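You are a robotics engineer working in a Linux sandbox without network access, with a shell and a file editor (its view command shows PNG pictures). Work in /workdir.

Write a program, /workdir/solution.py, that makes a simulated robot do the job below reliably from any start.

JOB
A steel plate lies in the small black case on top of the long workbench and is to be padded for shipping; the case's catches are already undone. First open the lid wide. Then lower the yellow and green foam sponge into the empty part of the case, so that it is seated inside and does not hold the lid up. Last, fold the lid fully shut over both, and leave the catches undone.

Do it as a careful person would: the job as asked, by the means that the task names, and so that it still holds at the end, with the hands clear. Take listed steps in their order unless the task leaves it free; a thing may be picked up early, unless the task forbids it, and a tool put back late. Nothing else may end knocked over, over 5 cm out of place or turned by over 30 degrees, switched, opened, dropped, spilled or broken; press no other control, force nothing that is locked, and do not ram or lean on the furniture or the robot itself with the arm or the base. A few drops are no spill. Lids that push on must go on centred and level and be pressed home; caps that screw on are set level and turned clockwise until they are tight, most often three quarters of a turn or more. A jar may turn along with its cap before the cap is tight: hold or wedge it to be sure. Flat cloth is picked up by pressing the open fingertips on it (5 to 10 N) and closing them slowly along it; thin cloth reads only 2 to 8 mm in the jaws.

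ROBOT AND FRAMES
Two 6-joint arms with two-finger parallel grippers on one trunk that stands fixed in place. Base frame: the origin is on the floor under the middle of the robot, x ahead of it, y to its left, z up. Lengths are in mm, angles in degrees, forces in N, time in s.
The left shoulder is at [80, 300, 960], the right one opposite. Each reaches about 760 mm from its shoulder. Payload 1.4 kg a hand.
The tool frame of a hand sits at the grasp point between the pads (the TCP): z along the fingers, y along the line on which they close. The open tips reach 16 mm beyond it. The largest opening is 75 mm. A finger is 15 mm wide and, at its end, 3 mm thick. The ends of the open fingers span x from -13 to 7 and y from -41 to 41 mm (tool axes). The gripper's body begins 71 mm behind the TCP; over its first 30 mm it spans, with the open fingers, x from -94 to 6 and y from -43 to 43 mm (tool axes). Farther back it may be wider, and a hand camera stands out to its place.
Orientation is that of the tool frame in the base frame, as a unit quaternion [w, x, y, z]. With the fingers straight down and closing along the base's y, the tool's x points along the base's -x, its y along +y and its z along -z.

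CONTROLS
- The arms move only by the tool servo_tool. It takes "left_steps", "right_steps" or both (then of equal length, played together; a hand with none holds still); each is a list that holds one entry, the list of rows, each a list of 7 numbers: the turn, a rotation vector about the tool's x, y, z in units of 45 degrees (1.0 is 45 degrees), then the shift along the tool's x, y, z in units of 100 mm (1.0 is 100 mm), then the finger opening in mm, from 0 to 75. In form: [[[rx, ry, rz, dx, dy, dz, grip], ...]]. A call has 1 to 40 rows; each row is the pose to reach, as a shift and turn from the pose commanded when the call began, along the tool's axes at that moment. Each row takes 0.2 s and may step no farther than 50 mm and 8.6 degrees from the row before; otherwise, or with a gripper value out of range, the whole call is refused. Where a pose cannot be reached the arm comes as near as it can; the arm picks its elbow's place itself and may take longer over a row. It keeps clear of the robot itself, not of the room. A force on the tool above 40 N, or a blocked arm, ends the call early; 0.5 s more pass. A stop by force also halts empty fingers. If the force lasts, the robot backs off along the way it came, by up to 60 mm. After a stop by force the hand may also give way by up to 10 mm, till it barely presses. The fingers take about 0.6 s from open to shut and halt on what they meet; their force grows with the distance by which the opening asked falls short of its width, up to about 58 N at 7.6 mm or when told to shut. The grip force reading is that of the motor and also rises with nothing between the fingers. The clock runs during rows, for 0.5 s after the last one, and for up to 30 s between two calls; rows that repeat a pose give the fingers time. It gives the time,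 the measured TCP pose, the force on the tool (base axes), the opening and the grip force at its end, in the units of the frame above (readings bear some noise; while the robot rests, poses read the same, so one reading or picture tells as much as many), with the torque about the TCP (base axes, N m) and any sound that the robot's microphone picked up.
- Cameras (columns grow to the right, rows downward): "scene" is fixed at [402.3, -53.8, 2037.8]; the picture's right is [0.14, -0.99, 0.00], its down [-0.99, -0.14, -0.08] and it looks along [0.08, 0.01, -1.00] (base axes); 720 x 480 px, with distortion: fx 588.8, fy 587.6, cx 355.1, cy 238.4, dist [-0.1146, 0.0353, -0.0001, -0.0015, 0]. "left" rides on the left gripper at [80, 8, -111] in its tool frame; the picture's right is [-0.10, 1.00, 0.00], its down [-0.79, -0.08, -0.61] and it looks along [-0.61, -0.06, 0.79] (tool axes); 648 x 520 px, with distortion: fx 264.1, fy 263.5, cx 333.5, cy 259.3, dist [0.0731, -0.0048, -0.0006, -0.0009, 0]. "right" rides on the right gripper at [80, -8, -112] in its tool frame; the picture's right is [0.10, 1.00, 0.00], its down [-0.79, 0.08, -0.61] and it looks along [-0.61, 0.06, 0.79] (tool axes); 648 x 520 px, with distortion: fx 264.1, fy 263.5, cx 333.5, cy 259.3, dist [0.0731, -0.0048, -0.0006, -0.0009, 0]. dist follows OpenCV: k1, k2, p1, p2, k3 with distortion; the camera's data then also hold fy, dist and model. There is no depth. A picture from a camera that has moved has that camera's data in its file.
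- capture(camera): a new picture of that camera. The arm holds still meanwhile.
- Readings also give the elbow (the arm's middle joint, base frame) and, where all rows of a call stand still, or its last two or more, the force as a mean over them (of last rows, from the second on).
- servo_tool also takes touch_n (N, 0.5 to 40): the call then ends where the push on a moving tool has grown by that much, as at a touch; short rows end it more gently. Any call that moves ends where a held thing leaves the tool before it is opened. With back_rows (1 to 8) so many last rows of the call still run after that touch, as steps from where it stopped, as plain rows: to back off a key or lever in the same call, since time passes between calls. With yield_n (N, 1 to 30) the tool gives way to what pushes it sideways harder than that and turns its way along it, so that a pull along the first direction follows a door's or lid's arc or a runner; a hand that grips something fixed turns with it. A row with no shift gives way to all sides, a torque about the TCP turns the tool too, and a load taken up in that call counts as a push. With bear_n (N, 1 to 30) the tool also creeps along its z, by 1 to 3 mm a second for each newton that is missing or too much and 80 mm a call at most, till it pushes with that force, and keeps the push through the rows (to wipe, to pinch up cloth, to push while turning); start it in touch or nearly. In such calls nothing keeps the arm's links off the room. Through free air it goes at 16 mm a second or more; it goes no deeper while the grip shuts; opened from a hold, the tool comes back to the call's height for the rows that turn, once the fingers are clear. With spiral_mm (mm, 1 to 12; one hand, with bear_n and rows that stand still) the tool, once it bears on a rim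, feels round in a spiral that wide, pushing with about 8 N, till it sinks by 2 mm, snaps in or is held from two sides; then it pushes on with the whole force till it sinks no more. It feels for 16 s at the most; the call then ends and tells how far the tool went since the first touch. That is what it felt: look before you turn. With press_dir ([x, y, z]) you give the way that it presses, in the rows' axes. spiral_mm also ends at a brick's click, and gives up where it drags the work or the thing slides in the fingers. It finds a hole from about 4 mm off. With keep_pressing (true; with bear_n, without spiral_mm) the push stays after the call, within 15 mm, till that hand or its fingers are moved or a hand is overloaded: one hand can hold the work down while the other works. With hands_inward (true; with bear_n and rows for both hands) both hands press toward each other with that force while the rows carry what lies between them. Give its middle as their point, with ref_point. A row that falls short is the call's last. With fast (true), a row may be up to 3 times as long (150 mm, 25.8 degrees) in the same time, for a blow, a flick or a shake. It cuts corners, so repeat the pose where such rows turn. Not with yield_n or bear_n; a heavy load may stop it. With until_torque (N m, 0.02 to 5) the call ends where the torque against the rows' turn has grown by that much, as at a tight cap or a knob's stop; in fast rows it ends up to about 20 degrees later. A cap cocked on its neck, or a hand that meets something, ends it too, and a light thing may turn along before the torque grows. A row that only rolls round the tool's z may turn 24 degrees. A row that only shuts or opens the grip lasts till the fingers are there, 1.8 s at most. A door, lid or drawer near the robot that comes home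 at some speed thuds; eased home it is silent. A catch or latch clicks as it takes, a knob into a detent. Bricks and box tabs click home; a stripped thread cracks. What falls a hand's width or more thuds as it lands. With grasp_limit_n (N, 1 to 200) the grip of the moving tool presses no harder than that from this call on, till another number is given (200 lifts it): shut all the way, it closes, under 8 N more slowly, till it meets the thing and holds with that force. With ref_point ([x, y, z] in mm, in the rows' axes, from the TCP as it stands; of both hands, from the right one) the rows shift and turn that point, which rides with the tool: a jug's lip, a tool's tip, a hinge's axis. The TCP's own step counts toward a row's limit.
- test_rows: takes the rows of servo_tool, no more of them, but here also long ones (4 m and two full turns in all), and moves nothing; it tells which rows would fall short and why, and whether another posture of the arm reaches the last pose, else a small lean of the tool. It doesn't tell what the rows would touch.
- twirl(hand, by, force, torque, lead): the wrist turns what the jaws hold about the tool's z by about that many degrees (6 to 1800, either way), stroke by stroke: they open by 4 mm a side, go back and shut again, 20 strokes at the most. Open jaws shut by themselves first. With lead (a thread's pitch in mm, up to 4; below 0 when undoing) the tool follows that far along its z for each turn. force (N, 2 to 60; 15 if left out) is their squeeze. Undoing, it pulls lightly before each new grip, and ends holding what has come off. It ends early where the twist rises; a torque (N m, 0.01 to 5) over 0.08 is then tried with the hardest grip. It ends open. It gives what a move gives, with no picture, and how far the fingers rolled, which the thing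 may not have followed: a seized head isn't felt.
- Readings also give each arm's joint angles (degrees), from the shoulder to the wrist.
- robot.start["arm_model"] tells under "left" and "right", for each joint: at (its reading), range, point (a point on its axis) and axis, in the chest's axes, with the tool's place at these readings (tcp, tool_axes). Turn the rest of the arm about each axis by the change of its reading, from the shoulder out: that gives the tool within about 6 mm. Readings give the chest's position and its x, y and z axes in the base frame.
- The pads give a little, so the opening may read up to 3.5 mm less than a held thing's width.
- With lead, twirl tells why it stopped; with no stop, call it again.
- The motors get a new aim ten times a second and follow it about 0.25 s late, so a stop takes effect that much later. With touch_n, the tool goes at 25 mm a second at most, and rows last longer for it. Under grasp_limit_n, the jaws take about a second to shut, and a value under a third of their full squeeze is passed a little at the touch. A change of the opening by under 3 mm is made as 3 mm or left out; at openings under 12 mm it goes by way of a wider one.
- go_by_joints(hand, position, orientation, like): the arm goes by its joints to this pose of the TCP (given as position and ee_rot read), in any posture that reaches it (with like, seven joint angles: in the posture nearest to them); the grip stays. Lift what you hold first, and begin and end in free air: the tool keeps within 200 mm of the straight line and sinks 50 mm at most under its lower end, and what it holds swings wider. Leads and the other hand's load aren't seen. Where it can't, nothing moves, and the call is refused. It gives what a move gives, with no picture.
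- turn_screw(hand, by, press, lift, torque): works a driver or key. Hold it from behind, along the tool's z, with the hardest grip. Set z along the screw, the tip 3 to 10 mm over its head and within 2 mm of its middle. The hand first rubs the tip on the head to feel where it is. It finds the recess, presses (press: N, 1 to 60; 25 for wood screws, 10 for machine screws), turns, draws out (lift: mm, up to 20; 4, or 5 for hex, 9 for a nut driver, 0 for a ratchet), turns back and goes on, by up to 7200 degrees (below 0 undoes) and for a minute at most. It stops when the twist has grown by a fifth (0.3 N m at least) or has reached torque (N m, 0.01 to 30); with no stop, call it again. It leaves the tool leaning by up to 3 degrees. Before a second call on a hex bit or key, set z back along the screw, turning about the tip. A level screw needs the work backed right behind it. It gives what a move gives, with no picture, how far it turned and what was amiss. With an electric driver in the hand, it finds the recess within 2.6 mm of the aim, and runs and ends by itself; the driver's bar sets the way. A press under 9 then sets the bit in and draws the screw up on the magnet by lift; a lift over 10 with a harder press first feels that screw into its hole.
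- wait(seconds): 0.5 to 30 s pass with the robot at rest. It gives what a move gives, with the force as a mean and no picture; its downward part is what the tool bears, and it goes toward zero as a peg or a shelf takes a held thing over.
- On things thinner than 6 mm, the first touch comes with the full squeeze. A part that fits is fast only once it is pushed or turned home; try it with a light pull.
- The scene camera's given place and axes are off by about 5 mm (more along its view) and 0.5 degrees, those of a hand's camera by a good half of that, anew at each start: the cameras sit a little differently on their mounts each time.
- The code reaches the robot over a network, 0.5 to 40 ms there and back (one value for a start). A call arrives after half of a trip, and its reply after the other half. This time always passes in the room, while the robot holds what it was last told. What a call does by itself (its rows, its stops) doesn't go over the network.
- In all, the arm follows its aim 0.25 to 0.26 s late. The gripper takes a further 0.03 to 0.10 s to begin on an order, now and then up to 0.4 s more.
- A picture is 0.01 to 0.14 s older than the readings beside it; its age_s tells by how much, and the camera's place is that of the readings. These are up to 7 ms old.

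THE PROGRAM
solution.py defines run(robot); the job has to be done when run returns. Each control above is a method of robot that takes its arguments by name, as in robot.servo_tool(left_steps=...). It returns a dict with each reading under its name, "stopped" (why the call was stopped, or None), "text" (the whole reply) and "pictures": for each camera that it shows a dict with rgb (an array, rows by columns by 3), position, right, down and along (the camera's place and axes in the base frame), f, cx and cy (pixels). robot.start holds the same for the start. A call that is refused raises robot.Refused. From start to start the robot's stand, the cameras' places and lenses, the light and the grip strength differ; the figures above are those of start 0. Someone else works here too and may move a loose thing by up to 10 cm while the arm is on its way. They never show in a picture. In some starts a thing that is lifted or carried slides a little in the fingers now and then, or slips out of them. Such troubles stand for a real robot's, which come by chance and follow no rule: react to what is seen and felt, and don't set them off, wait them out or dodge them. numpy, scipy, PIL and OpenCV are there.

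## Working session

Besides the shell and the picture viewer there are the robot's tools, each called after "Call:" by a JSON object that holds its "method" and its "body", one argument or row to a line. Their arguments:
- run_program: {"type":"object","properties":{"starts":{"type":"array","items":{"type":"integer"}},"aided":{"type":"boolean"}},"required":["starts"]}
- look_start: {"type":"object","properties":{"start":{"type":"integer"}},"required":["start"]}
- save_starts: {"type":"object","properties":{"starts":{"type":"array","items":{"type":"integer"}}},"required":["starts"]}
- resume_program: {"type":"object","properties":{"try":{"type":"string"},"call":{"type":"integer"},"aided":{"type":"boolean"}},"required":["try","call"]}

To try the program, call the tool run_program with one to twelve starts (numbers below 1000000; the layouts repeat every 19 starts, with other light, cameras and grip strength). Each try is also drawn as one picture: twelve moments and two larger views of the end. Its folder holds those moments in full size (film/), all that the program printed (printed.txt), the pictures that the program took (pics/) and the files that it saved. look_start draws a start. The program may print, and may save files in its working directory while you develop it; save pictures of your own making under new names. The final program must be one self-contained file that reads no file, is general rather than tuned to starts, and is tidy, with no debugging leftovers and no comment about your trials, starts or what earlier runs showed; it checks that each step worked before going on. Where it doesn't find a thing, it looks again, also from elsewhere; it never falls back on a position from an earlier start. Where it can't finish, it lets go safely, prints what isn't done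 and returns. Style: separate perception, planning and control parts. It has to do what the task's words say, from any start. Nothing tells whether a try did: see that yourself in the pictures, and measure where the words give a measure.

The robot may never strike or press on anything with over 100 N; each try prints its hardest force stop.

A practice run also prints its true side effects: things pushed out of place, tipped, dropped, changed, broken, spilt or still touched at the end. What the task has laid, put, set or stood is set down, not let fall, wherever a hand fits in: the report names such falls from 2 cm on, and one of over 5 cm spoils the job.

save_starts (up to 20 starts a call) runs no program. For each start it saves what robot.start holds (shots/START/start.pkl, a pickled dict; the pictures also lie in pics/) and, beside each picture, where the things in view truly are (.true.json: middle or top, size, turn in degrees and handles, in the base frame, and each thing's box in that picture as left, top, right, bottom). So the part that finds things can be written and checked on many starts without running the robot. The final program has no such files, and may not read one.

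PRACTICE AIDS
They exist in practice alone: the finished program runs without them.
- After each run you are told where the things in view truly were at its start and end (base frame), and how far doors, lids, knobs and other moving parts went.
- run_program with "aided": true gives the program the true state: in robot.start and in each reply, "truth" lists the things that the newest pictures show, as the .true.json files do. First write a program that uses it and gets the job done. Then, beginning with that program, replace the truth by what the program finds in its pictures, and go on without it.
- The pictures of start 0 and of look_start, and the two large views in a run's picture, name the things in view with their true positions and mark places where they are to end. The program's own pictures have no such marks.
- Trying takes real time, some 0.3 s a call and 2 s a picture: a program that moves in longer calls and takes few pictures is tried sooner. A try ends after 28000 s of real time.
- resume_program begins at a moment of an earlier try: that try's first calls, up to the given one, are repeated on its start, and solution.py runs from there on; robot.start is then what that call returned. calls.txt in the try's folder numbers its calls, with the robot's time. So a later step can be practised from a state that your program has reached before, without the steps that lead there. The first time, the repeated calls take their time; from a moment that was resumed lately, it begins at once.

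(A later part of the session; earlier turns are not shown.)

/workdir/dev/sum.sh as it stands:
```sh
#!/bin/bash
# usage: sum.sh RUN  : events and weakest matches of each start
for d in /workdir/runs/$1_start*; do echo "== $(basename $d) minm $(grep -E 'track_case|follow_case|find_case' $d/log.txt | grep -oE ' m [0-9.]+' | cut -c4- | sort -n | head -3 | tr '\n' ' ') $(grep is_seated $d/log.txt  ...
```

Call:
{"method": "run_program", "body": {
  "starts": [16,17,18,19,20,21,22,23,24,25,26,27],
  "aided": true
}}

```text
start 16: the program ran to its end; ended at 141 s after 83 calls; force stops 0; side effects: none; picture: runs/019_start16/film.png
truly, at the start (base frame, mm): small socket case lid middle [530.0, -20.0, 969.0], turned to -0.0 degrees (shut 0.0, open 105.0); sponge middle [420.0, 190.0, 936.0]; oily rag middle [468.0, 330.0, 924.0], its own corners [[563.0, 432.0, 923.0], [367.0, 426.0, 925.0], [372.0, 229.0, 924.0], [569.0, 232.0, 923.0]], 100% lying open; bench mat middle [442.0, -551.0, 920.0], its own corners [[574.0, -297.0, 923.0], [326.0, -297.0, 903.0], [327.0, -797.0, 892.0], [567.0, -798.0, 923.0]], 96% lying open; small socket case right catch middle [378.0, 54.0, 953.0], turned to 80.0 degrees (shut 0.0, open 80.0); small socket case left catch middle [553.0, 147.0, 953.0], turned to 80.0 degrees (shut 0.0, open 80.0); small socket case middle [521.0, -3.0, 939.0], turned -152.0 degrees; paper cut list middle [710.0, 360.0, 920.0], its own corners [[787.0, 519.0, 920.0], [575.0, 474.0, 920.0], [633.0, 201.0, 920.0], [845.0, 246.0, 920.0]], 100% lying open
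truly, at the end (base frame, mm): small socket case lid middle [530.0, -20.0, 969.0], turned to -0.0 degrees (shut 0.0, open 105.0); sponge middle [460.0, -23.0, 941.0]; small socket case top [530.0, -20.0, 925.0], turned -152.0 degrees; oily rag middle [468.0, 330.0, 924.0], its own corners [[563.0, 432.0, 923.0], [367.0, 426.0, 925.0], [372.0, 229.0, 924.0], [569.0, 232.0, 923.0]], 100% lying open; bench mat middle [442.0, -551.0, 920.0], its own corners [[574.0, -297.0, 923.0], [326.0, -297.0, 903.0], [327.0, -797.0, 892.0], [567.0, -798.0, 923.0]], 96% lying open; small socket case right catch middle [378.0, 54.0, 953.0], turned to 80.0 degrees (shut 0.0, open 80.0); small socket case left catch middle [553.0, 147.0, 953.0], turned to 80.0 degrees (shut 0.0, open 80.0)
truly, parts that move: small socket case lid turns from 0 (shut) to 105 (open) degrees: -0 at the start, -0 to 105 on the way, -0 at the end; small socket case right catch turns from 0 (shut) to 80 (open) degrees: 80 at the start, 80 to 80 on the way, 80 at the end; small socket case left catch turns from 0 (shut) to 80 (open) degrees: 80 at the start, 80 to 80 on the way, 80 at the end; palm sander switch turns from 0 (shut) to 50 (open) degrees: -0 at the start, -0 to -0 on the way, -0 at the end

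start 17: the program ran to its end; ended at 159 s after 88 calls; force stops 0; side effects: none; picture: runs/019_start17/film.png
truly, at the start (base frame, mm): small socket case lid middle [530.0, -20.0, 969.0], turned to -0.0 degrees (shut 0.0, open 105.0); sponge middle [420.0, 190.0, 936.0]; oily rag middle [468.0, 330.0, 924.0], its own corners [[563.0, 432.0, 923.0], [367.0, 426.0, 925.0], [372.0, 229.0, 924.0], [569.0, 232.0, 923.0]], 100% lying open; bench mat middle [442.0, -551.0, 920.0], its own corners [[574.0, -297.0, 923.0], [326.0, -297.0, 903.0], [327.0, -797.0, 892.0], [567.0, -798.0, 923.0]], 96% lying open; small socket case right catch middle [378.0, 54.0, 953.0], turned to 80.0 degrees (shut 0.0, open 80.0); small socket case left catch middle [553.0, 147.0, 953.0], turned to 80.0 degrees (shut 0.0, open 80.0); small socket case middle [521.0, -3.0, 939.0], turned -152.0 degrees; paper cut list middle [710.0, 360.0, 920.0], its own corners [[787.0, 519.0, 920.0], [575.0, 474.0, 920.0], [633.0, 201.0, 920.0], [845.0, 246.0, 920.0]], 100% lying open
truly, at the end (base frame, mm): small socket case lid middle [531.0, -18.0, 969.0], turned to -0.0 degrees (shut 0.0, open 105.0); sponge middle [463.0, -26.0, 941.0]; small socket case top [531.0, -18.0, 925.0], turned -153.0 degrees; oily rag middle [468.0, 330.0, 924.0], its own corners [[563.0, 432.0, 923.0], [367.0, 426.0, 925.0], [372.0, 229.0, 924.0], [569.0, 232.0, 923.0]], 100% lying open; bench mat middle [442.0, -551.0, 920.0], its own corners [[574.0, -297.0, 923.0], [326.0, -297.0, 903.0], [327.0, -797.0, 892.0], [567.0, -798.0, 923.0]], 96% lying open; small socket case right catch middle [380.0, 57.0, 953.0], turned to 80.0 degrees (shut 0.0, open 80.0); small socket case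 left catch middle [555.0, 148.0, 953.0], turned to 80.0 degrees (shut 0.0, open 80.0)
truly, parts that move: small socket case lid turns from 0 (shut) to 105 (open) degrees: -0 at the start, -0 to 105 on the way, -0 at the end; small socket case right catch turns from 0 (shut) to 80 (open) degrees: 80 at the start, 80 to 80 on the way, 80 at the end; small socket case left catch turns from 0 (shut) to 80 (open) degrees: 80 at the start, 80 to 80 on the way, 80 at the end; palm sander switch turns from 0 (shut) to 50 (open) degrees: -0 at the start, -0 to -0 on the way, -0 at the end
Starting the step over: something is in the right hand's way.

start 18: the program ran to its end; ended at 140 s after 82 calls; force stops 0; side effects: none; picture: runs/019_start18/film.png
truly, at the start (base frame, mm): small socket case lid middle [530.0, -20.0, 969.0], turned to -0.0 degrees (shut 0.0, open 105.0); sponge middle [420.0, 190.0, 936.0]; oily rag middle [468.0, 330.0, 924.0], its own corners [[563.0, 432.0, 923.0], [367.0, 426.0, 925.0], [372.0, 229.0, 924.0], [569.0, 232.0, 923.0]], 100% lying open; bench mat middle [442.0, -551.0, 920.0], its own corners [[574.0, -297.0, 923.0], [326.0, -297.0, 903.0], [327.0, -797.0, 892.0], [567.0, -798.0, 923.0]], 96% lying open; small socket case right catch middle [378.0, 54.0, 953.0], turned to 80.0 degrees (shut 0.0, open 80.0); small socket case left catch middle [553.0, 147.0, 953.0], turned to 80.0 degrees (shut 0.0, open 80.0); small socket case middle [521.0, -3.0, 939.0], turned -152.0 degrees; steel plate middle [591.0, 12.0, 931.0], turned -62.0 degrees; paper cut list middle [710.0, 360.0, 920.0], its own corners [[787.0, 519.0, 920.0], [575.0, 474.0, 920.0], [633.0, 201.0, 920.0], [845.0, 246.0, 920.0]],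 100% lying open
truly, at the end (base frame, mm): small socket case lid middle [530.0, -20.0, 969.0], turned to -0.0 degrees (shut 0.0, open 105.0); sponge middle [458.0, -31.0, 941.0]; small socket case top [530.0, -20.0, 925.0], turned -152.0 degrees; oily rag middle [468.0, 330.0, 924.0], its own corners [[563.0, 432.0, 923.0], [367.0, 426.0, 925.0], [372.0, 229.0, 924.0], [569.0, 232.0, 923.0]], 100% lying open; bench mat middle [442.0, -551.0, 920.0], its own corners [[574.0, -297.0, 923.0], [326.0, -297.0, 903.0], [327.0, -797.0, 892.0], [567.0, -798.0, 923.0]], 96% lying open; small socket case right catch middle [378.0, 54.0, 953.0], turned to 80.0 degrees (shut 0.0, open 80.0); small socket case left catch middle [553.0, 147.0, 953.0], turned to 80.0 degrees (shut 0.0, open 80.0)
truly, parts that move: small socket case lid turns from 0 (shut) to 105 (open) degrees: -0 at the start, -0 to 105 on the way, -0 at the end; small socket case right catch turns from 0 (shut) to 80 (open) degrees: 80 at the start, 80 to 80 on the way, 80 at the end; small socket case left catch turns from 0 (shut) to 80 (open) degrees: 80 at the start, 80 to 80 on the way, 80 at the end; palm sander switch turns from 0 (shut) to 50 (open) degrees: -0 at the start, -0 to -0 on the way, -0 at the end

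start 19: the program ran to its end; ended at 148 s after 87 calls; force stops 0; side effects: none; picture: runs/019_start19/film.png
truly, at the start (base frame, mm): small socket case lid middle [580.0, -70.0, 969.0], turned to -0.0 degrees (shut 0.0, open 105.0); sponge middle [470.0, 140.0, 936.0]; oily rag middle [518.0, 280.0, 924.0], its own corners [[613.0, 382.0, 923.0], [417.0, 376.0, 925.0], [422.0, 179.0, 924.0], [619.0, 182.0, 923.0]], 100% lying open; small socket case right catch middle [428.0, 4.0, 953.0], turned to 80.0 degrees (shut 0.0, open 80.0); bench mat middle [492.0, -601.0, 920.0], its own corners [[624.0, -347.0, 923.0], [376.0, -347.0, 903.0], [377.0, -847.0, 892.0], [617.0, -848.0, 923.0]], 96% lying open; small socket case middle [571.0, -53.0, 939.0], turned -152.0 degrees; small socket case left catch middle [603.0, 97.0, 953.0], turned to 80.0 degrees (shut 0.0, open 80.0); steel plate middle [641.0, -38.0, 931.0], turned -62.0 degrees; nailer case left catch middle [546.0, -181.0, 540.0], turned to -0.0 degrees (shut 0.0, open 80.0); nailer case right catch middle [546.0, -459.0, 540.0], turned to -0.0 degrees (shut 0.0, open 80.0)
truly, at the end (base frame, mm): small socket case lid middle [580.0, -70.0, 969.0], turned to -0.0 degrees (shut 0.0, open 105.0); sponge middle [519.0, -73.0, 941.0]; small socket case top [580.0, -70.0, 925.0], turned -152.0 degrees; oily rag middle [518.0, 280.0, 924.0], its own corners [[613.0, 382.0, 923.0], [417.0, 376.0, 925.0], [422.0, 179.0, 924.0], [619.0, 182.0, 923.0]], 100% lying open; bench mat middle [492.0, -601.0, 920.0], its own corners [[624.0, -347.0, 923.0], [376.0, -347.0, 903.0], [378.0, -847.0, 892.0], [617.0, -848.0, 923.0]], 96% lying open; small socket case right catch middle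 [428.0, 4.0, 953.0], turned to 80.0 degrees (shut 0.0, open 80.0)
truly, parts that move: small socket case lid turns from 0 (shut) to 105 (open) degrees: -0 at the start, -0 to 105 on the way, -0 at the end; small socket case right catch turns from 0 (shut) to 80 (open) degrees: 80 at the start, 80 to 80 on the way, 80 at the end; small socket case left catch turns from 0 (shut) to 80 (open) degrees: 80 at the start, 80 to 80 on the way, 80 at the end; nailer case left catch turns from 0 (shut) to 80 (open) degrees: -0 at the start, -0 to -0 on the way, -0 at the end; nailer case right catch turns from 0 (shut) to 80 (open) degrees: -0 at the start, -0 to -0 on the way, -0 at the end; palm sander switch turns from 0 (shut) to 50 (open) degrees: -0 at the start, -0 to -0 on the way, -0 at the end

start 20: the program ran to its end; ended at 168 s after 90 calls; force stops 0; side effects: none; picture: runs/019_start20/film.png
truly, at the start (base frame, mm): small socket case lid middle [580.0, -120.0, 969.0], turned to -0.0 degrees (shut 0.0, open 105.0); sponge middle [470.0, 90.0, 936.0]; oily rag middle [518.0, 230.0, 924.0], its own corners [[613.0, 332.0, 923.0], [417.0, 326.0, 925.0], [422.0, 129.0, 924.0], [619.0, 132.0, 923.0]], 100% lying open; small socket case right catch middle [428.0, -46.0, 953.0], turned to 80.0 degrees (shut 0.0, open 80.0); small socket case middle [571.0, -103.0, 939.0], turned -152.0 degrees; small socket case left catch middle [603.0, 47.0, 953.0], turned to 80.0 degrees (shut 0.0, open 80.0); bench mat middle [492.0, -651.0, 920.0], its own corners [[624.0, -397.0, 923.0], [376.0, -397.0, 903.0], [377.0, -897.0, 892.0], [617.0, -898.0, 923.0]], 96% lying open; steel plate middle [641.0, -88.0, 931.0], turned -62.0 degrees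; nailer case left catch middle [546.0, -231.0, 540.0], turned to -0.0 degrees (shut 0.0, open 80.0)
truly, at the end (base frame, mm): small socket case lid middle [580.0, -120.0, 969.0], turned to -0.0 degrees (shut 0.0, open 105.0); sponge middle [508.0, -130.0, 941.0]; small socket case top [580.0, -120.0, 925.0], turned -152.0 degrees; oily rag middle [518.0, 230.0, 924.0], its own corners [[613.0, 332.0, 923.0], [417.0, 326.0, 925.0], [422.0, 129.0, 924.0], [619.0, 132.0, 923.0]], 100% lying open; bench mat middle [492.0, -651.0, 920.0], its own corners [[624.0, -397.0, 923.0], [376.0, -397.0, 903.0], [377.0, -897.0, 892.0], [617.0, -898.0, 923.0]], 96% lying open; small socket case right catch middle [428.0, -46.0, 953.0], turned to 80.0 degrees (shut 0.0, open 80.0); palm sander switch middle [570.0, 664.0, 1022.0], turned to -0.0 degrees (shut 0.0, open 50.0); small socket case middle [571.0, -103.0, 939.0], turned -152.0 degrees; palm sander middle [540.0, 746.0, 998.0], turned 20.0 degrees; sander pad middle [551.0, 721.0, 930.0], turned to 0.0 degrees (shut 0.0, open 360.0)
truly, parts that move: small socket case lid turns from 0 (shut) to 105 (open) degrees: -0 at the start, -0 to 105 on the way, -0 at the end; small socket case right catch turns from 0 (shut) to 80 (open) degrees: 80 at the start, 80 to 80 on the way, 80 at the end; small socket case left catch turns from 0 (shut) to 80 (open) degrees: 80 at the start, 80 to 80 on the way, 80 at the end; nailer case left catch turns from 0 (shut) to 80 (open) degrees: -0 at the start, -0 to -0 on the way, -0 at the end; palm sander switch turns from 0 (shut) to 50 (open) degrees: -0 at the start, -0 to -0 on the way, -0 at the end; sander pad turns from 0 (shut) to 360 (open) degrees: 0 at the start, 0 to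 0 on the way, 0 at the end
Starting the step over: something is in the right hand's way.

start 21: the program ran to its end; ended at 138 s after 82 calls; force stops 0; side effects: none; picture: runs/019_start21/film.png
truly, at the start (base frame, mm): small socket case lid middle [530.0, -20.0, 969.0], turned to -0.0 degrees (shut 0.0, open 105.0); sponge middle [420.0, 190.0, 936.0]; oily rag middle [468.0, 330.0, 924.0], its own corners [[563.0, 432.0, 923.0], [367.0, 426.0, 925.0], [372.0, 229.0, 924.0], [569.0, 232.0, 923.0]], 100% lying open; bench mat middle [442.0, -551.0, 920.0], its own corners [[574.0, -297.0, 923.0], [326.0, -297.0, 903.0], [327.0, -797.0, 892.0], [567.0, -798.0, 923.0]], 96% lying open; small socket case right catch middle [378.0, 54.0, 953.0], turned to 80.0 degrees (shut 0.0, open 80.0); small socket case left catch middle [553.0, 147.0, 953.0], turned to 80.0 degrees (shut 0.0, open 80.0); small socket case middle [521.0, -3.0, 939.0], turned -152.0 degrees; paper cut list middle [710.0, 360.0, 920.0], its own corners [[787.0, 519.0, 920.0], [575.0, 474.0, 920.0], [633.0, 201.0, 920.0], [845.0, 246.0, 920.0]], 100% lying open
truly, at the end (base frame, mm): small socket case lid middle [530.0, -20.0, 969.0], turned to -0.0 degrees (shut 0.0, open 105.0); sponge middle [458.0, -30.0, 941.0]; small socket case top [530.0, -20.0, 925.0], turned -152.0 degrees; oily rag middle [468.0, 330.0, 924.0], its own corners [[563.0, 432.0, 923.0], [367.0, 426.0, 925.0], [372.0, 229.0, 924.0], [569.0, 232.0, 923.0]], 100% lying open; bench mat middle [442.0, -551.0, 920.0], its own corners [[574.0, -297.0, 923.0], [326.0, -297.0, 903.0], [327.0, -797.0, 892.0], [567.0, -798.0, 923.0]], 96% lying open; small socket case right catch middle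 [378.0, 54.0, 953.0], turned to 80.0 degrees (shut 0.0, open 80.0); small socket case left catch middle [553.0, 147.0, 953.0], turned to 80.0 degrees (shut 0.0, open 80.0)
truly, parts that move: small socket case lid turns from 0 (shut) to 105 (open) degrees: -0 at the start, -0 to 105 on the way, -0 at the end; small socket case right catch turns from 0 (shut) to 80 (open) degrees: 80 at the start, 80 to 80 on the way, 80 at the end; small socket case left catch turns from 0 (shut) to 80 (open) degrees: 80 at the start, 80 to 80 on the way, 80 at the end; palm sander switch turns from 0 (shut) to 50 (open) degrees: -0 at the start, -0 to -0 on the way, -0 at the end

start 22: the program ran to its end; ended at 162 s after 87 calls; force stops 0; side effects: none; picture: runs/019_start22/film.png
truly, at the start (base frame, mm): small socket case lid middle [580.0, -70.0, 969.0], turned to -0.0 degrees (shut 0.0, open 105.0); sponge middle [470.0, 140.0, 936.0]; oily rag middle [518.0, 280.0, 924.0], its own corners [[613.0, 382.0, 923.0], [417.0, 376.0, 925.0], [422.0, 179.0, 924.0], [619.0, 182.0, 923.0]], 100% lying open; small socket case right catch middle [428.0, 4.0, 953.0], turned to 80.0 degrees (shut 0.0, open 80.0); bench mat middle [492.0, -601.0, 920.0], its own corners [[624.0, -347.0, 923.0], [376.0, -347.0, 903.0], [377.0, -847.0, 892.0], [617.0, -848.0, 923.0]], 96% lying open; small socket case middle [571.0, -53.0, 939.0], turned -152.0 degrees; small socket case left catch middle [603.0, 97.0, 953.0], turned to 80.0 degrees (shut 0.0, open 80.0); steel plate middle [641.0, -38.0, 931.0], turned -62.0 degrees; nailer case left catch middle [546.0, -181.0, 540.0], turned to -0.0 degrees (shut 0.0, open 80.0); nailer case right catch middle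 [546.0, -459.0, 540.0], turned to -0.0 degrees (shut 0.0, open 80.0)
truly, at the end (base frame, mm): small socket case lid middle [580.0, -70.0, 969.0], turned to -0.0 degrees (shut 0.0, open 105.0); sponge middle [522.0, -72.0, 941.0]; small socket case top [580.0, -70.0, 925.0], turned -152.0 degrees; oily rag middle [518.0, 280.0, 924.0], its own corners [[613.0, 382.0, 923.0], [417.0, 376.0, 925.0], [422.0, 179.0, 924.0], [619.0, 182.0, 923.0]], 100% lying open; bench mat middle [492.0, -601.0, 920.0], its own corners [[624.0, -347.0, 923.0], [376.0, -347.0, 903.0], [377.0, -847.0, 892.0], [617.0, -848.0, 923.0]], 96% lying open; small socket case right catch middle [429.0, 4.0, 953.0], turned to 80.0 degrees (shut 0.0, open 80.0); small socket case left catch middle [604.0, 97.0, 953.0], turned to 80.0 degrees (shut 0.0, open 80.0)
truly, parts that move: small socket case lid turns from 0 (shut) to 105 (open) degrees: -0 at the start, -0 to 105 on the way, -0 at the end; small socket case right catch turns from 0 (shut) to 80 (open) degrees: 80 at the start, 80 to 80 on the way, 80 at the end; small socket case left catch turns from 0 (shut) to 80 (open) degrees: 80 at the start, 80 to 80 on the way, 80 at the end; nailer case left catch turns from 0 (shut) to 80 (open) degrees: -0 at the start, -0 to -0 on the way, -0 at the end; nailer case right catch turns from 0 (shut) to 80 (open) degrees: -0 at the start, -0 to -0 on the way, -0 at the end; palm sander switch turns from 0 (shut) to 50 (open) degrees: -0 at the start, -0 to -0 on the way, -0 at the end
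Starting the step over: something is in the right hand's way.

start 23: the program ran to its end; ended at 152 s after 87 calls; force stops 0; side effects: none; picture: runs/019_start23/film.png
truly, at the start (base frame, mm): small socket case lid middle [580.0, -120.0, 969.0], turned to -0.0 degrees (shut 0.0, open 105.0); sponge middle [470.0, 90.0, 936.0]; oily rag middle [518.0, 230.0, 924.0], its own corners [[613.0, 332.0, 923.0], [417.0, 326.0, 925.0], [422.0, 129.0, 924.0], [619.0, 132.0, 923.0]], 100% lying open; small socket case right catch middle [428.0, -46.0, 953.0], turned to 80.0 degrees (shut 0.0, open 80.0); small socket case middle [571.0, -103.0, 939.0], turned -152.0 degrees; small socket case left catch middle [603.0, 47.0, 953.0], turned to 80.0 degrees (shut 0.0, open 80.0); bench mat middle [492.0, -651.0, 920.0], its own corners [[624.0, -397.0, 923.0], [376.0, -397.0, 903.0], [377.0, -897.0, 892.0], [617.0, -898.0, 923.0]], 96% lying open; steel plate middle [641.0, -88.0, 931.0], turned -62.0 degrees; nailer case left catch middle [546.0, -231.0, 540.0], turned to -0.0 degrees (shut 0.0, open 80.0)
truly, at the end (base frame, mm): small socket case lid middle [580.0, -120.0, 969.0], turned to -0.0 degrees (shut 0.0, open 105.0); sponge middle [515.0, -121.0, 941.0]; small socket case top [580.0, -120.0, 925.0], turned -152.0 degrees; oily rag middle [518.0, 230.0, 924.0], its own corners [[613.0, 332.0, 923.0], [417.0, 326.0, 925.0], [422.0, 129.0, 924.0], [619.0, 132.0, 923.0]], 100% lying open; bench mat middle [492.0, -651.0, 920.0], its own corners [[624.0, -397.0, 923.0], [376.0, -397.0, 903.0], [377.0, -897.0, 892.0], [617.0, -898.0, 923.0]], 96% lying open; small socket case right catch middle [429.0, -46.0, 953.0], turned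 to 80.0 degrees (shut 0.0, open 80.0); palm sander switch middle [570.0, 664.0, 1022.0], turned to -0.0 degrees (shut 0.0, open 50.0); small socket case middle [571.0, -104.0, 939.0], turned -152.0 degrees; palm sander middle [540.0, 746.0, 998.0], turned 20.0 degrees; sander pad middle [551.0, 721.0, 930.0], turned to 0.0 degrees (shut 0.0, open 360.0)
truly, parts that move: small socket case lid turns from 0 (shut) to 105 (open) degrees: -0 at the start, -0 to 105 on the way, -0 at the end; small socket case right catch turns from 0 (shut) to 80 (open) degrees: 80 at the start, 80 to 80 on the way, 80 at the end; small socket case left catch turns from 0 (shut) to 80 (open) degrees: 80 at the start, 80 to 80 on the way, 80 at the end; nailer case left catch turns from 0 (shut) to 80 (open) degrees: -0 at the start, -0 to -0 on the way, -0 at the end; palm sander switch turns from 0 (shut) to 50 (open) degrees: -0 at the start, -0 to -0 on the way, -0 at the end; sander pad turns from 0 (shut) to 360 (open) degrees: 0 at the start, 0 to 0 on the way, 0 at the end

start 24: the program ran to its end; ended at 144 s after 84 calls; force stops 0; side effects: none; picture: runs/019_start24/film.png
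truly, at the start (base frame, mm): small socket case lid middle [530.0, -20.0, 969.0], turned to -0.0 degrees (shut 0.0, open 105.0); sponge middle [420.0, 190.0, 936.0]; oily rag middle [468.0, 330.0, 924.0], its own corners [[563.0, 432.0, 923.0], [367.0, 426.0, 925.0], [372.0, 229.0, 924.0], [569.0, 232.0, 923.0]], 100% lying open; bench mat middle [442.0, -551.0, 920.0], its own corners [[574.0, -297.0, 923.0], [326.0, -297.0, 903.0], [327.0, -797.0, 892.0], [567.0, -798.0, 923.0]], 96% lying open; small socket case right catch middle [378.0, 54.0, 953.0], turned to 80.0 degrees (shut 0.0, open 80.0); small socket case left catch middle [553.0, 147.0, 953.0], turned to 80.0 degrees (shut 0.0, open 80.0); small socket case middle [521.0, -3.0, 939.0], turned -152.0 degrees; paper cut list middle [710.0, 360.0, 920.0], its own corners [[787.0, 519.0, 920.0], [575.0, 474.0, 920.0], [633.0, 201.0, 920.0], [845.0, 246.0, 920.0]], 100% lying open
truly, at the end (base frame, mm): small socket case lid middle [530.0, -20.0, 969.0], turned to -0.0 degrees (shut 0.0, open 105.0); sponge middle [462.0, -30.0, 941.0]; small socket case top [530.0, -20.0, 925.0], turned -152.0 degrees; oily rag middle [468.0, 330.0, 924.0], its own corners [[563.0, 432.0, 923.0], [367.0, 426.0, 925.0], [372.0, 229.0, 924.0], [569.0, 232.0, 923.0]], 100% lying open; bench mat middle [442.0, -551.0, 920.0], its own corners [[574.0, -297.0, 923.0], [326.0, -297.0, 903.0], [327.0, -797.0, 892.0], [567.0, -798.0, 923.0]], 96% lying open; small socket case right catch middle [378.0, 54.0, 953.0], turned to 80.0 degrees (shut 0.0, open 80.0); small socket case left catch middle [553.0, 147.0, 953.0], turned to 80.0 degrees (shut 0.0, open 80.0)
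truly, parts that move: small socket case lid turns from 0 (shut) to 105 (open) degrees: -0 at the start, -0 to 105 on the way, -0 at the end; small socket case right catch turns from 0 (shut) to 80 (open) degrees: 80 at the start, 80 to 80 on the way, 80 at the end; small socket case left catch turns from 0 (shut) to 80 (open) degrees: 80 at the start, 80 to 80 on the way, 80 at the end; palm sander switch turns from 0 (shut) to 50 (open) degrees: -0 at the start, -0 to -0 on the way, -0 at the end

start 25: the program ran to its end; ended at 175 s after 85 calls; force stops 0; side effects: none; picture: runs/019_start25/film.png
truly, at the start (base frame, mm): small socket case lid middle [580.0, -70.0, 969.0], turned to -0.0 degrees (shut 0.0, open 105.0); sponge middle [470.0, 140.0, 936.0]; oily rag middle [518.0, 280.0, 924.0], its own corners [[613.0, 382.0, 923.0], [417.0, 376.0, 925.0], [422.0, 179.0, 924.0], [619.0, 182.0, 923.0]], 100% lying open; small socket case right catch middle [428.0, 4.0, 953.0], turned to 80.0 degrees (shut 0.0, open 80.0); bench mat middle [492.0, -601.0, 920.0], its own corners [[624.0, -347.0, 923.0], [376.0, -347.0, 903.0], [377.0, -847.0, 892.0], [617.0, -848.0, 923.0]], 96% lying open; small socket case middle [571.0, -53.0, 939.0], turned -152.0 degrees; small socket case left catch middle [603.0, 97.0, 953.0], turned to 80.0 degrees (shut 0.0, open 80.0); nailer case left catch middle [546.0, -181.0, 540.0], turned to -0.0 degrees (shut 0.0, open 80.0); nailer case right catch middle [546.0, -459.0, 540.0], turned to -0.0 degrees (shut 0.0, open 80.0)
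truly, at the end (base frame, mm): small socket case lid middle [580.0, -70.0, 969.0], turned to -0.0 degrees (shut 0.0, open 105.0); sponge middle [514.0, -82.0, 941.0]; small socket case top [580.0, -70.0, 925.0], turned -152.0 degrees; oily rag middle [518.0, 280.0, 924.0], its own corners [[613.0, 382.0, 923.0], [417.0, 376.0, 925.0], [422.0, 179.0, 924.0], [619.0, 182.0, 923.0]], 100% lying open; bench mat middle [492.0, -601.0, 920.0], its own corners [[624.0, -347.0, 923.0], [376.0, -347.0, 903.0], [377.0, -847.0, 892.0], [617.0, -848.0, 923.0]], 96% lying open; small socket case right catch middle [428.0, 4.0, 953.0], turned to 80.0 degrees (shut 0.0, open 80.0)
truly, parts that move: small socket case lid turns from 0 (shut) to 105 (open) degrees: -0 at the start, -0 to 105 on the way, -0 at the end; small socket case right catch turns from 0 (shut) to 80 (open) degrees: 80 at the start, 80 to 80 on the way, 80 at the end; small socket case left catch turns from 0 (shut) to 80 (open) degrees: 80 at the start, 80 to 80 on the way, 80 at the end; nailer case left catch turns from 0 (shut) to 80 (open) degrees: -0 at the start, -0 to -0 on the way, -0 at the end; nailer case right catch turns from 0 (shut) to 80 (open) degrees: -0 at the start, -0 to -0 on the way, -0 at the end; palm sander switch turns from 0 (shut) to 50 (open) degrees: -0 at the start, -0 to -0 on the way, -0 at the end

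start 26: the program ran to its end; ended at 149 s after 86 calls; force stops 0; side effects: none; picture: runs/019_start26/film.png
truly, at the start (base frame, mm): small socket case lid middle [580.0, -120.0, 969.0], turned to -0.0 degrees (shut 0.0, open 105.0); sponge middle [470.0, 90.0, 936.0]; oily rag middle [518.0, 230.0, 924.0], its own corners [[613.0, 332.0, 923.0], [417.0, 326.0, 925.0], [422.0, 129.0, 924.0], [619.0, 132.0, 923.0]], 100% lying open; small socket case right catch middle [428.0, -46.0, 953.0], turned to 80.0 degrees (shut 0.0, open 80.0); small socket case middle [571.0, -103.0, 939.0], turned -152.0 degrees; small socket case left catch middle [603.0, 47.0, 953.0], turned to 80.0 degrees (shut 0.0, open 80.0); bench mat middle [492.0, -651.0, 920.0], its own corners [[624.0, -397.0, 923.0], [376.0, -397.0, 903.0], [377.0, -897.0, 892.0], [617.0, -898.0, 923.0]], 96% lying open; nailer case left catch middle [546.0, -231.0, 540.0], turned to -0.0 degrees (shut 0.0, open 80.0)
truly, at the end (base frame, mm): small socket case lid middle [580.0, -120.0, 969.0], turned to -0.0 degrees (shut 0.0, open 105.0); sponge middle [516.0, -121.0, 941.0]; small socket case top [580.0, -120.0, 925.0], turned -152.0 degrees; oily rag middle [518.0, 230.0, 924.0], its own corners [[613.0, 332.0, 923.0], [417.0, 326.0, 925.0], [422.0, 129.0, 924.0], [619.0, 132.0, 923.0]], 100% lying open; bench mat middle [492.0, -651.0, 920.0], its own corners [[624.0, -397.0, 923.0], [376.0, -397.0, 903.0], [377.0, -897.0, 892.0], [617.0, -898.0, 923.0]], 96% lying open; small socket case right catch middle [428.0, -46.0, 953.0], turned to 80.0 degrees (shut 0.0, open 80.0); palm sander switch middle [570.0, 664.0, 1022.0], turned to -0.0 degrees (shut 0.0,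 open 50.0); small socket case middle [571.0, -103.0, 939.0], turned -152.0 degrees; palm sander middle [540.0, 746.0, 998.0], turned 20.0 degrees; sander pad middle [551.0, 721.0, 930.0], turned to 0.0 degrees (shut 0.0, open 360.0)
truly, parts that move: small socket case lid turns from 0 (shut) to 105 (open) degrees: -0 at the start, -0 to 105 on the way, -0 at the end; small socket case right catch turns from 0 (shut) to 80 (open) degrees: 80 at the start, 80 to 80 on the way, 80 at the end; small socket case left catch turns from 0 (shut) to 80 (open) degrees: 80 at the start, 80 to 80 on the way, 80 at the end; nailer case left catch turns from 0 (shut) to 80 (open) degrees: -0 at the start, -0 to -0 on the way, -0 at the end; palm sander switch turns from 0 (shut) to 50 (open) degrees: -0 at the start, -0 to -0 on the way, -0 at the end; sander pad turns from 0 (shut) to 360 (open) degrees: 0 at the start, 0 to 0 on the way, 0 at the end

start 27: the program ran to its end; ended at 163 s after 88 calls; force stops 0; side effects: none; picture: runs/019_start27/film.png
truly, at the start (base frame, mm): small socket case lid middle [530.0, -20.0, 969.0], turned to -0.0 degrees (shut 0.0, open 105.0); sponge middle [420.0, 190.0, 936.0]; oily rag middle [468.0, 330.0, 924.0], its own corners [[563.0, 432.0, 923.0], [367.0, 426.0, 925.0], [372.0, 229.0, 924.0], [569.0, 232.0, 923.0]], 100% lying open; bench mat middle [442.0, -551.0, 920.0], its own corners [[574.0, -297.0, 923.0], [326.0, -297.0, 903.0], [327.0, -797.0, 892.0], [567.0, -798.0, 923.0]], 96% lying open; small socket case right catch middle [378.0, 54.0, 953.0], turned to 80.0 degrees (shut 0.0, open 80.0); small socket case left catch middle [553.0, 147.0, 953.0], turned to 80.0 degrees (shut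 0.0, open 80.0); small socket case middle [521.0, -3.0, 939.0], turned -152.0 degrees; steel plate middle [591.0, 12.0, 931.0], turned -62.0 degrees; paper cut list middle [710.0, 360.0, 920.0], its own corners [[787.0, 519.0, 920.0], [575.0, 474.0, 920.0], [633.0, 201.0, 920.0], [845.0, 246.0, 920.0]], 100% lying open
truly, at the end (base frame, mm): small socket case lid middle [530.0, -20.0, 969.0], turned to -0.0 degrees (shut 0.0, open 105.0); sponge middle [461.0, -34.0, 941.0]; small socket case top [530.0, -20.0, 925.0], turned -152.0 degrees; oily rag middle [468.0, 330.0, 924.0], its own corners [[563.0, 432.0, 923.0], [367.0, 426.0, 925.0], [372.0, 229.0, 924.0], [569.0, 232.0, 923.0]], 100% lying open; bench mat middle [442.0, -551.0, 920.0], its own corners [[574.0, -297.0, 923.0], [326.0, -297.0, 903.0], [327.0, -797.0, 892.0], [567.0, -798.0, 923.0]], 96% lying open; small socket case right catch middle [378.0, 54.0, 953.0], turned to 80.0 degrees (shut 0.0, open 80.0); small socket case left catch middle [553.0, 147.0, 953.0], turned to 80.0 degrees (shut 0.0, open 80.0)
truly, parts that move: small socket case lid turns from 0 (shut) to 105 (open) degrees: -0 at the start, -0 to 105 on the way, -0 at the end; small socket case right catch turns from 0 (shut) to 80 (open) degrees: 80 at the start, 80 to 80 on the way, 80 at the end; small socket case left catch turns from 0 (shut) to 80 (open) degrees: 80 at the start, 80 to 80 on the way, 80 at the end; palm sander switch turns from 0 (shut) to 50 (open) degrees: -0 at the start, -0 to -0 on the way, -0 at the end
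Starting the step over: something is in the right hand's way.
```

```bash
cd /workdir; dev/sum.sh 019 150 4; for n in 17 20; do echo; grep -B9 -A4 'Starting' runs/019_start$n/log.txt | sed 's/ sp=.*case/ case/' | cut -c1-160; done
```

```text
== 019_start16 minm 0.90 0.90 0.91      is_seated True [-58.8 137.9 -16.9] held  [323.3 212.4] [322.2 208. ] [322.  208.2]
== 019_start17 minm 0.88 0.92 0.94      is_seated True [-58.4 135.7 -16.9] held  [321.1 213. ] [320.3 208.3] [320.3 208.7]
!! Starting the step over: something is in the right hand's way.
== 019_start18 minm 0.77 0.90 0.91      is_seated True [-65.6 137.1 -16.9] held  [332.8 221.2] [330.4 219. ] [330.4 219.9]
== 019_start19 minm 0.90 0.93 0.94      is_seated True [-54.4 137.1 -16.9] held  [338.6 218.4] [336.7 214.4] [336.5 215.2]
== 019_start20 minm 0.86 0.93 0.94      is_seated True [-65.9 131.8 -16.9] held  [330.3 213.8] [328.4 207.2] [328.4 208.9]
    track_case None
!! Starting the step over: something is in the right hand's way.
!! #81 right hand out of reach, approached as far as the arm can row 1 (row 1: joint 4 at its end (1 is at the shoulder); short by 9.0 mm and 0.0 degr
!! #83 heard thud
== 019_start21 minm 0.89 0.90 0.94      is_seated True [-66.5 132.3 -16.9] held  [330.5 212. ] [329.7 209.4] [329.7 210. ]
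== 019_start22 minm 0.85 0.90 0.92      is_seated True [-55.3 137.4 -16.9] held  [332.1 212.5] [330.4 209.3] [330.3 210. ]
!! Starting the step over: something is in the right hand's way.
!! #78 heard thud
== 019_start23 minm 0.91 0.92 0.92      is_seated True [-53.1 138.7 -17. ] held  [320.8 217.8] [318.9 214.2] [318.4 214.3]
== 019_start24 minm 0.88 0.90 0.90      is_seated True [-65.  136.1 -16.9] held  [324.6 221.4] [323.2 217.3] [323.4 219.3]
== 019_start25 minm 0.87 0.88 0.89      is_seated True [-67.3 128.  -17. ] held  [333.7 215.7] [332.  211.1] [332.  212.2]
== 019_start26 minm 0.84 0.92 0.93      is_seated True [-54.1 137.  -16.9] held  [336.1 207.1] [334.3 202.1] [334.2 203.7]
== 019_start27 minm 0.87 0.88 0.94      is_seated True [-62.7 129.4 -16.9] held  [332.7 215.6] [331.5 211.1] [331.4 211.5]
    track_case None
!! Starting the step over: something is in the right hand's way.
!! #79 right hand out of reach, approached as far as the arm can row 6 (row 6: joint 4 at its end (1 is at the shoulder); short by 9.0 mm and 1.0 degr
!! #79 heard thud

#70 t117.4 r [ 439 -143 1160] e[ 3 -1  5] 0.9 g30.9/0.0 el128 lid=76.8 case=[521,-3,939],-152
    track_case [-6.3  0.5  3.8] [ 1.2 -0.4 -0. ] ang 78.4 m 0.94 tcp [-123.9   28.7  182.6]
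#72 t121.5 r [ 394  -67 1110] e[-1  0  2] 0.9 g31.3/0.4 el139 lid=41.5 case=[521,-3,939],-152
    track_case [-4.6  6.4  4.8] [ 3.1 -2.4  2.3] ang 44.9 m 0.92 tcp [-131.3  113.7  136.8]
#74 t126.2 r [ 374  -12 1026] e[ 0  0 -3] 1.3 g31.3/1.2 el148 lid=9.1 case=[521,-3,939],-152
    track_case [-10.2  21.3  -2.4] [-0.5  2.7 -5.7] ang 13.3 m 0.88 tcp [-130.6  153.2   56.5]
#76 t131.3 r [ 349   -2 1000] e[ 3 -9  2] 1.7 g30.9/0.1 el146 lid=2.2 case=[521,-3,939],-152
#77 t134.2 r [ 345    1 1000] e[  3 -15  18] 5.6 g30.6/0.1 el145 lid=2.6 case=[521,-3,939],-152
#78 t136.6 r [344   5 998] e[  2 -16  30] 8.0 g30.3/0.1 el144 lid=2.7 case=[522,-2,939],-153
!! Starting the step over: something is in the right hand's way.
#79 t138.5 r [288  -3 969] e[1 1 0] 0.6 g30.9/0.1 el153 lid=-0 case=[522,-2,939],-153
#80 t139.9 r [ 288   -6 1011] e[ 0 -2 -4] 0.6 g30.9/0.0 el151 lid=-0 case=[522,-2,939],-153
#81 t144.8 r [ 270 -400 1014] e[ 0  0 -2] 0.3 g75.1/0.1 el107 lid=-0 sp=[463,-26,941],y37,p0,r0
    find_case [ 582.3 -117.7  958.9] 27.6 ang -0 m 0.99

#72 t126.2 r [ 503 -258 1139] e[ 2 -2  1] 0.4 g30.9/0.1 el120 lid=80 case=[571,-103,939],-152
    track_case [-1.2 -1.7  2.7] [-0.3  0.1  0.3] ang 77.3 m 1.00 tcp [-128.1   32.6  181. ]
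#74 t130.2 r [ 458 -181 1094] e[ 0  2 -4] 1.3 g31.1/0.3 el137 lid=44.3 case=[571,-103,939],-152
    track_case [-1.8  4.8 -1.3] [-0.7 -4.7  2.2] ang 45.0 m 0.95 tcp [-130.8  117.4  137.5]
#76 t134.8 r [ 433 -132 1007] e[-1  0 -4] 1.4 g31.1/0.6 el157 lid=9.4 case=[571,-103,939],-152
    track_case None
#78 t142.8 r [ 418 -136  985] e[1 1 0] 0.7 g30.9/0.2 el163 lid=1.7 case=[571,-103,939],-152
#79 t145.4 r [ 415 -135  984] e[ 2  2 16] 3.3 g30.8/0.0 el165 lid=1.6 case=[571,-103,939],-152
#80 t147.5 r [ 415 -137  983] e[ 2  2 27] 4.7 g30.5/0.1 el165 lid=1.8 case=[571,-103,939],-152
!! Starting the step over: something is in the right hand's way.
!! #81 right hand out of reach, approached as far as the arm can row 1 (row 1: joint 4 at its end (1 is at the shoulder); short by 9.0 mm and 0.0 degrees)
#81 t148.3 r [ 415 -137  983] e[0 0 0] 0.0 g30.5/0.1 el165 lid=1.8 case=[571,-103,939],-152
#82 t149.4 r [ 415 -137  986] e[  0   0 -30] 5.7 g30.9/0.1 el164 lid=1.5 case=[571,-103,939],-152
!! #83 heard thud
```

```bash
cd /workdir; for d in runs/01[789]_start*; do echo -n "$(basename $d): "; grep -oE 'sp=\[[0-9,-]+\]' $d/log.txt | uniq | head -3 | tr '\n' ' '; echo; done | head -30; for n in 16 19 23; do grep -A12 -E 'lid=4[0-9]' runs/019_start$n/log.txt | tail -13 | sed 's/ sp=.*case/ case/' | cut -c1-140; echo; done
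```

```text
017_start3: sp=[470,140,936] sp=[471,139,937] sp=[469,140,969] 
017_start4: sp=[470,90,936] sp=[471,87,937] sp=[469,89,962] 
017_start5: sp=[420,190,936] sp=[421,191,937] sp=[418,193,991] 
017_start6: sp=[470,140,936] sp=[470,141,937] sp=[475,143,940] 
017_start7: sp=[470,90,936] sp=[471,90,937] sp=[469,92,971] 
017_start8: sp=[420,190,936] sp=[421,190,937] sp=[419,190,983] 
018_start10: sp=[470,90,936] sp=[471,90,937] sp=[470,91,977] 
018_start11: sp=[420,190,936] sp=[421,191,937] sp=[418,192,990] 
018_start12: sp=[470,90,936] sp=[471,89,937] sp=[469,91,978] 
018_start13: sp=[420,190,936] sp=[421,189,937] sp=[418,190,989] 
018_start14: sp=[420,190,936] sp=[422,189,937] sp=[418,190,976] 
018_start15: sp=[420,190,936] sp=[421,190,937] sp=[419,192,980] 
018_start6: sp=[470,140,936] sp=[472,136,937] sp=[471,136,999] 
018_start9: sp=[470,140,936] sp=[472,139,937] sp=[470,140,984] 
019_start16: sp=[420,190,936] sp=[421,189,937] sp=[420,190,979] 
019_start17: sp=[420,190,936] sp=[421,191,937] sp=[418,192,979] 
019_start18: sp=[420,190,936] sp=[421,189,937] sp=[419,190,988] 
019_start19: sp=[470,140,936] sp=[471,139,937] sp=[468,140,973] 
019_start20: sp=[470,90,936] sp=[472,89,937] sp=[470,90,974] 
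019_start21: sp=[420,190,936] sp=[421,189,937] sp=[417,191,985] 
019_start22: sp=[470,140,936] sp=[472,139,937] sp=[469,141,968] 
019_start23: sp=[470,90,936] sp=[471,90,937] sp=[469,92,962] 
019_start24: sp=[420,190,936] sp=[421,190,936] sp=[418,191,989] 
019_start25: sp=[470,140,936] sp=[471,138,937] sp=[469,139,991] 
019_start26: sp=[470,90,936] sp=[471,90,937] sp=[469,91,971] 
019_start27: sp=[420,190,936] sp=[421,190,937] sp=[419,191,980] 
#70 t117.0 r [ 396  -60 1111] e[-2  1  0] 0.7 g31.5/0.3 el135 lid=42.6 case=[521,-3,939],-152
    track_case [ 1.2  2.  -3.8] [ 1.4 -0.3  0.1] ang 44.4 m 0.91 tcp [-133.6  122.2  144.4]
#72 t121.1 r [ 372   -6 1025] e[-1 -1 -4] 1.1 g31.5/0.4 el144 lid=13 case=[521,-3,939],-152
    track_case [  5.5  -8.7 -10.9] [ 2.3  1.8 -0.8] ang 14.0 m 0.96 tcp [-132.7  186.8   64.2]
#74 t124.5 r [358 -11 991] e[ 0  1 -3] 0.9 g31.5/0.0 el149 lid=3.1 case=[521,-3,939],-152
#75 t126.6 r [356 -12 985] e[1 0 5] 0.9 g31.2/0.0 el150 lid=1.6 case=[521,-3,939],-152
#76 t128.2 r [356 -12 985] e[ 2  0 11] 2.0 g31.2/0.1 el151 lid=1.6 case=[521,-3,939],-152
#77 t131.3 r [335 -20 978] e[2 2 5] 1.0 g31.2/0.1 el155 lid=-0 case=[521,-3,939],-152
#78 t133.0 r [ 303  -47 1003] e[2 2 0] 0.4 g58.1/0.1 el161 lid=-0 case=[521,-3,939],-152
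#79 t133.9 r [ 301  -58 1014] e[-2 -1 -5] 0.6 g58.1/0.1 el160 lid=-0 case=[521,-3,939],-152
    track_case [-0.7 -5.6  6.5] [ 6.5  2.6 -0.8] ang 0.0 m 0.90 tcp [-214.4  179.1   49.4]
#81 t136.2 r [ 251  -85 1027] e[0 1 2] 0.3 g58.1/0.0 el164 lid=-0 case=[521,-3,939],-152
#82 t140.8 r [ 268 -399 1014] e[-2  1 -1] 0.3 g74.9/0.0 el107 lid=-0 sp=[460,-23,941],y38,p0,r0

#74 t125.3 r [ 462 -118 1106] e[ 1  0 -1] 1.0 g31.2/0.5 el131 lid=44.9 case=[571,-53,939],-152
    track_case [-0.9  0.5 -0.7] [ 0.9 -0.3 -0.8] ang 44.4 m 0.94 tcp [-129.4  120.2  140.1]
#76 t129.2 r [ 434  -65 1022] e[ 0  0 -4] 1.4 g31.2/0.6 el144 lid=13.5 case=[571,-53,939],-152
    track_case [-4.6 -6.4 -6.2] [ 0.6 -0.6  0.9] ang 13.6 m 0.98 tcp [-124.2  179.8   59.4]
#78 t132.4 r [411 -73 990] e[ 0 -1 -7] 1.7 g31.2/1.0 el153 lid=3.2 case=[571,-53,939],-152
#79 t134.3 r [409 -71 984] e[ 2 -2 -2] 0.9 g31.2/0.3 el154 lid=1.5 case=[571,-53,939],-152
#80 t135.7 r [409 -72 984] e[ 3 -3  2] 0.8 g31.2/0.0 el154 lid=1.5 case=[571,-53,939],-152
#81 t138.8 r [385 -79 978] e[ 1  1 -2] 0.6 g31.2/0.1 el159 lid=-0 case=[571,-53,939],-152
#82 t140.3 r [ 354 -105 1006] e[1 1 1] 0.4 g58.2/0.1 el165 lid=-0 case=[571,-53,939],-152
#83 t141.2 r [ 354 -118 1014] e[-3 -1 -5] 0.6 g58.2/0.1 el164 lid=-0 case=[571,-53,939],-152
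    track_case [ 0.5 -1.   4.9] [ 2.4  0.2 -0.7] ang 0.2 m 0.94 tcp [-218.8  176.1   51.2]
#85 t143.3 r [ 306 -145 1030] e[1 1 5] 0.8 g58.2/0.1 el169 lid=-0 case=[571,-53,939],-152
#86 t147.8 r [ 270 -402 1013] e[ 0 -2 -2] 0.6 g75.0/0.1 el107 lid=-0 sp=[519,-73,941],y37,p0,r0

#74 t130.0 r [ 469 -168 1087] e[ 1  2 -2] 1.3 g30.9/0.8 el135 lid=43.4 case=[571,-104,939],-152
    track_case [0.8 0.5 2.3] [-0.1  0.2  0. ] ang 43.0 m 0.92 tcp [-129.5  122.4  135.8]
#76 t133.9 r [ 442 -122 1004] e[ 0  1 -5] 1.4 g30.9/0.3 el152 lid=12.2 case=[571,-104,939],-152
    track_case [0.1 0.5 0. ] [-0.1 -0.5  0.9] ang 12.0 m 0.98 tcp [-130.5  177.2   53.5]
#78 t136.5 r [ 421 -127  977] e[-1  1 -8] 1.8 g30.9/1.0 el159 lid=2.9 case=[571,-104,939],-152
#79 t138.2 r [ 419 -128  972] e[-1  0 -3] 1.2 g30.9/0.8 el161 lid=1.2 case=[571,-104,939],-152
#80 t139.3 r [ 419 -127  972] e[-1 -1  1] 0.7 g30.9/0.1 el161 lid=1.2 case=[571,-104,939],-152
#81 t142.5 r [ 400 -137  973] e[1 1 1] 0.5 g30.9/0.1 el166 lid=-0 case=[571,-104,939],-152
#82 t144.0 r [ 367 -159 1001] e[1 2 4] 0.9 g58.1/0.2 el170 lid=-0 case=[571,-104,939],-152
#83 t144.9 r [ 364 -158 1015] e[ 0 -1 -4] 0.4 g58.1/0.1 el167 lid=-0 case=[571,-104,939],-152
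    track_case [ 3.3 -3.8 -8. ] [-2.3  0.3  0.3] ang 0.1 m 0.95 tcp [-218.1  178.8   65. ]
#85 t147.1 r [ 312 -185 1031] e[-1  1  6] 0.9 g58.1/0.1 el170 lid=-0 case=[571,-104,939],-152
#86 t151.8 r [ 269 -399 1014] e[-1  1 -1] 0.6 g75.1/0.0 el107 lid=-0 case=[571,-104,939],-152
```

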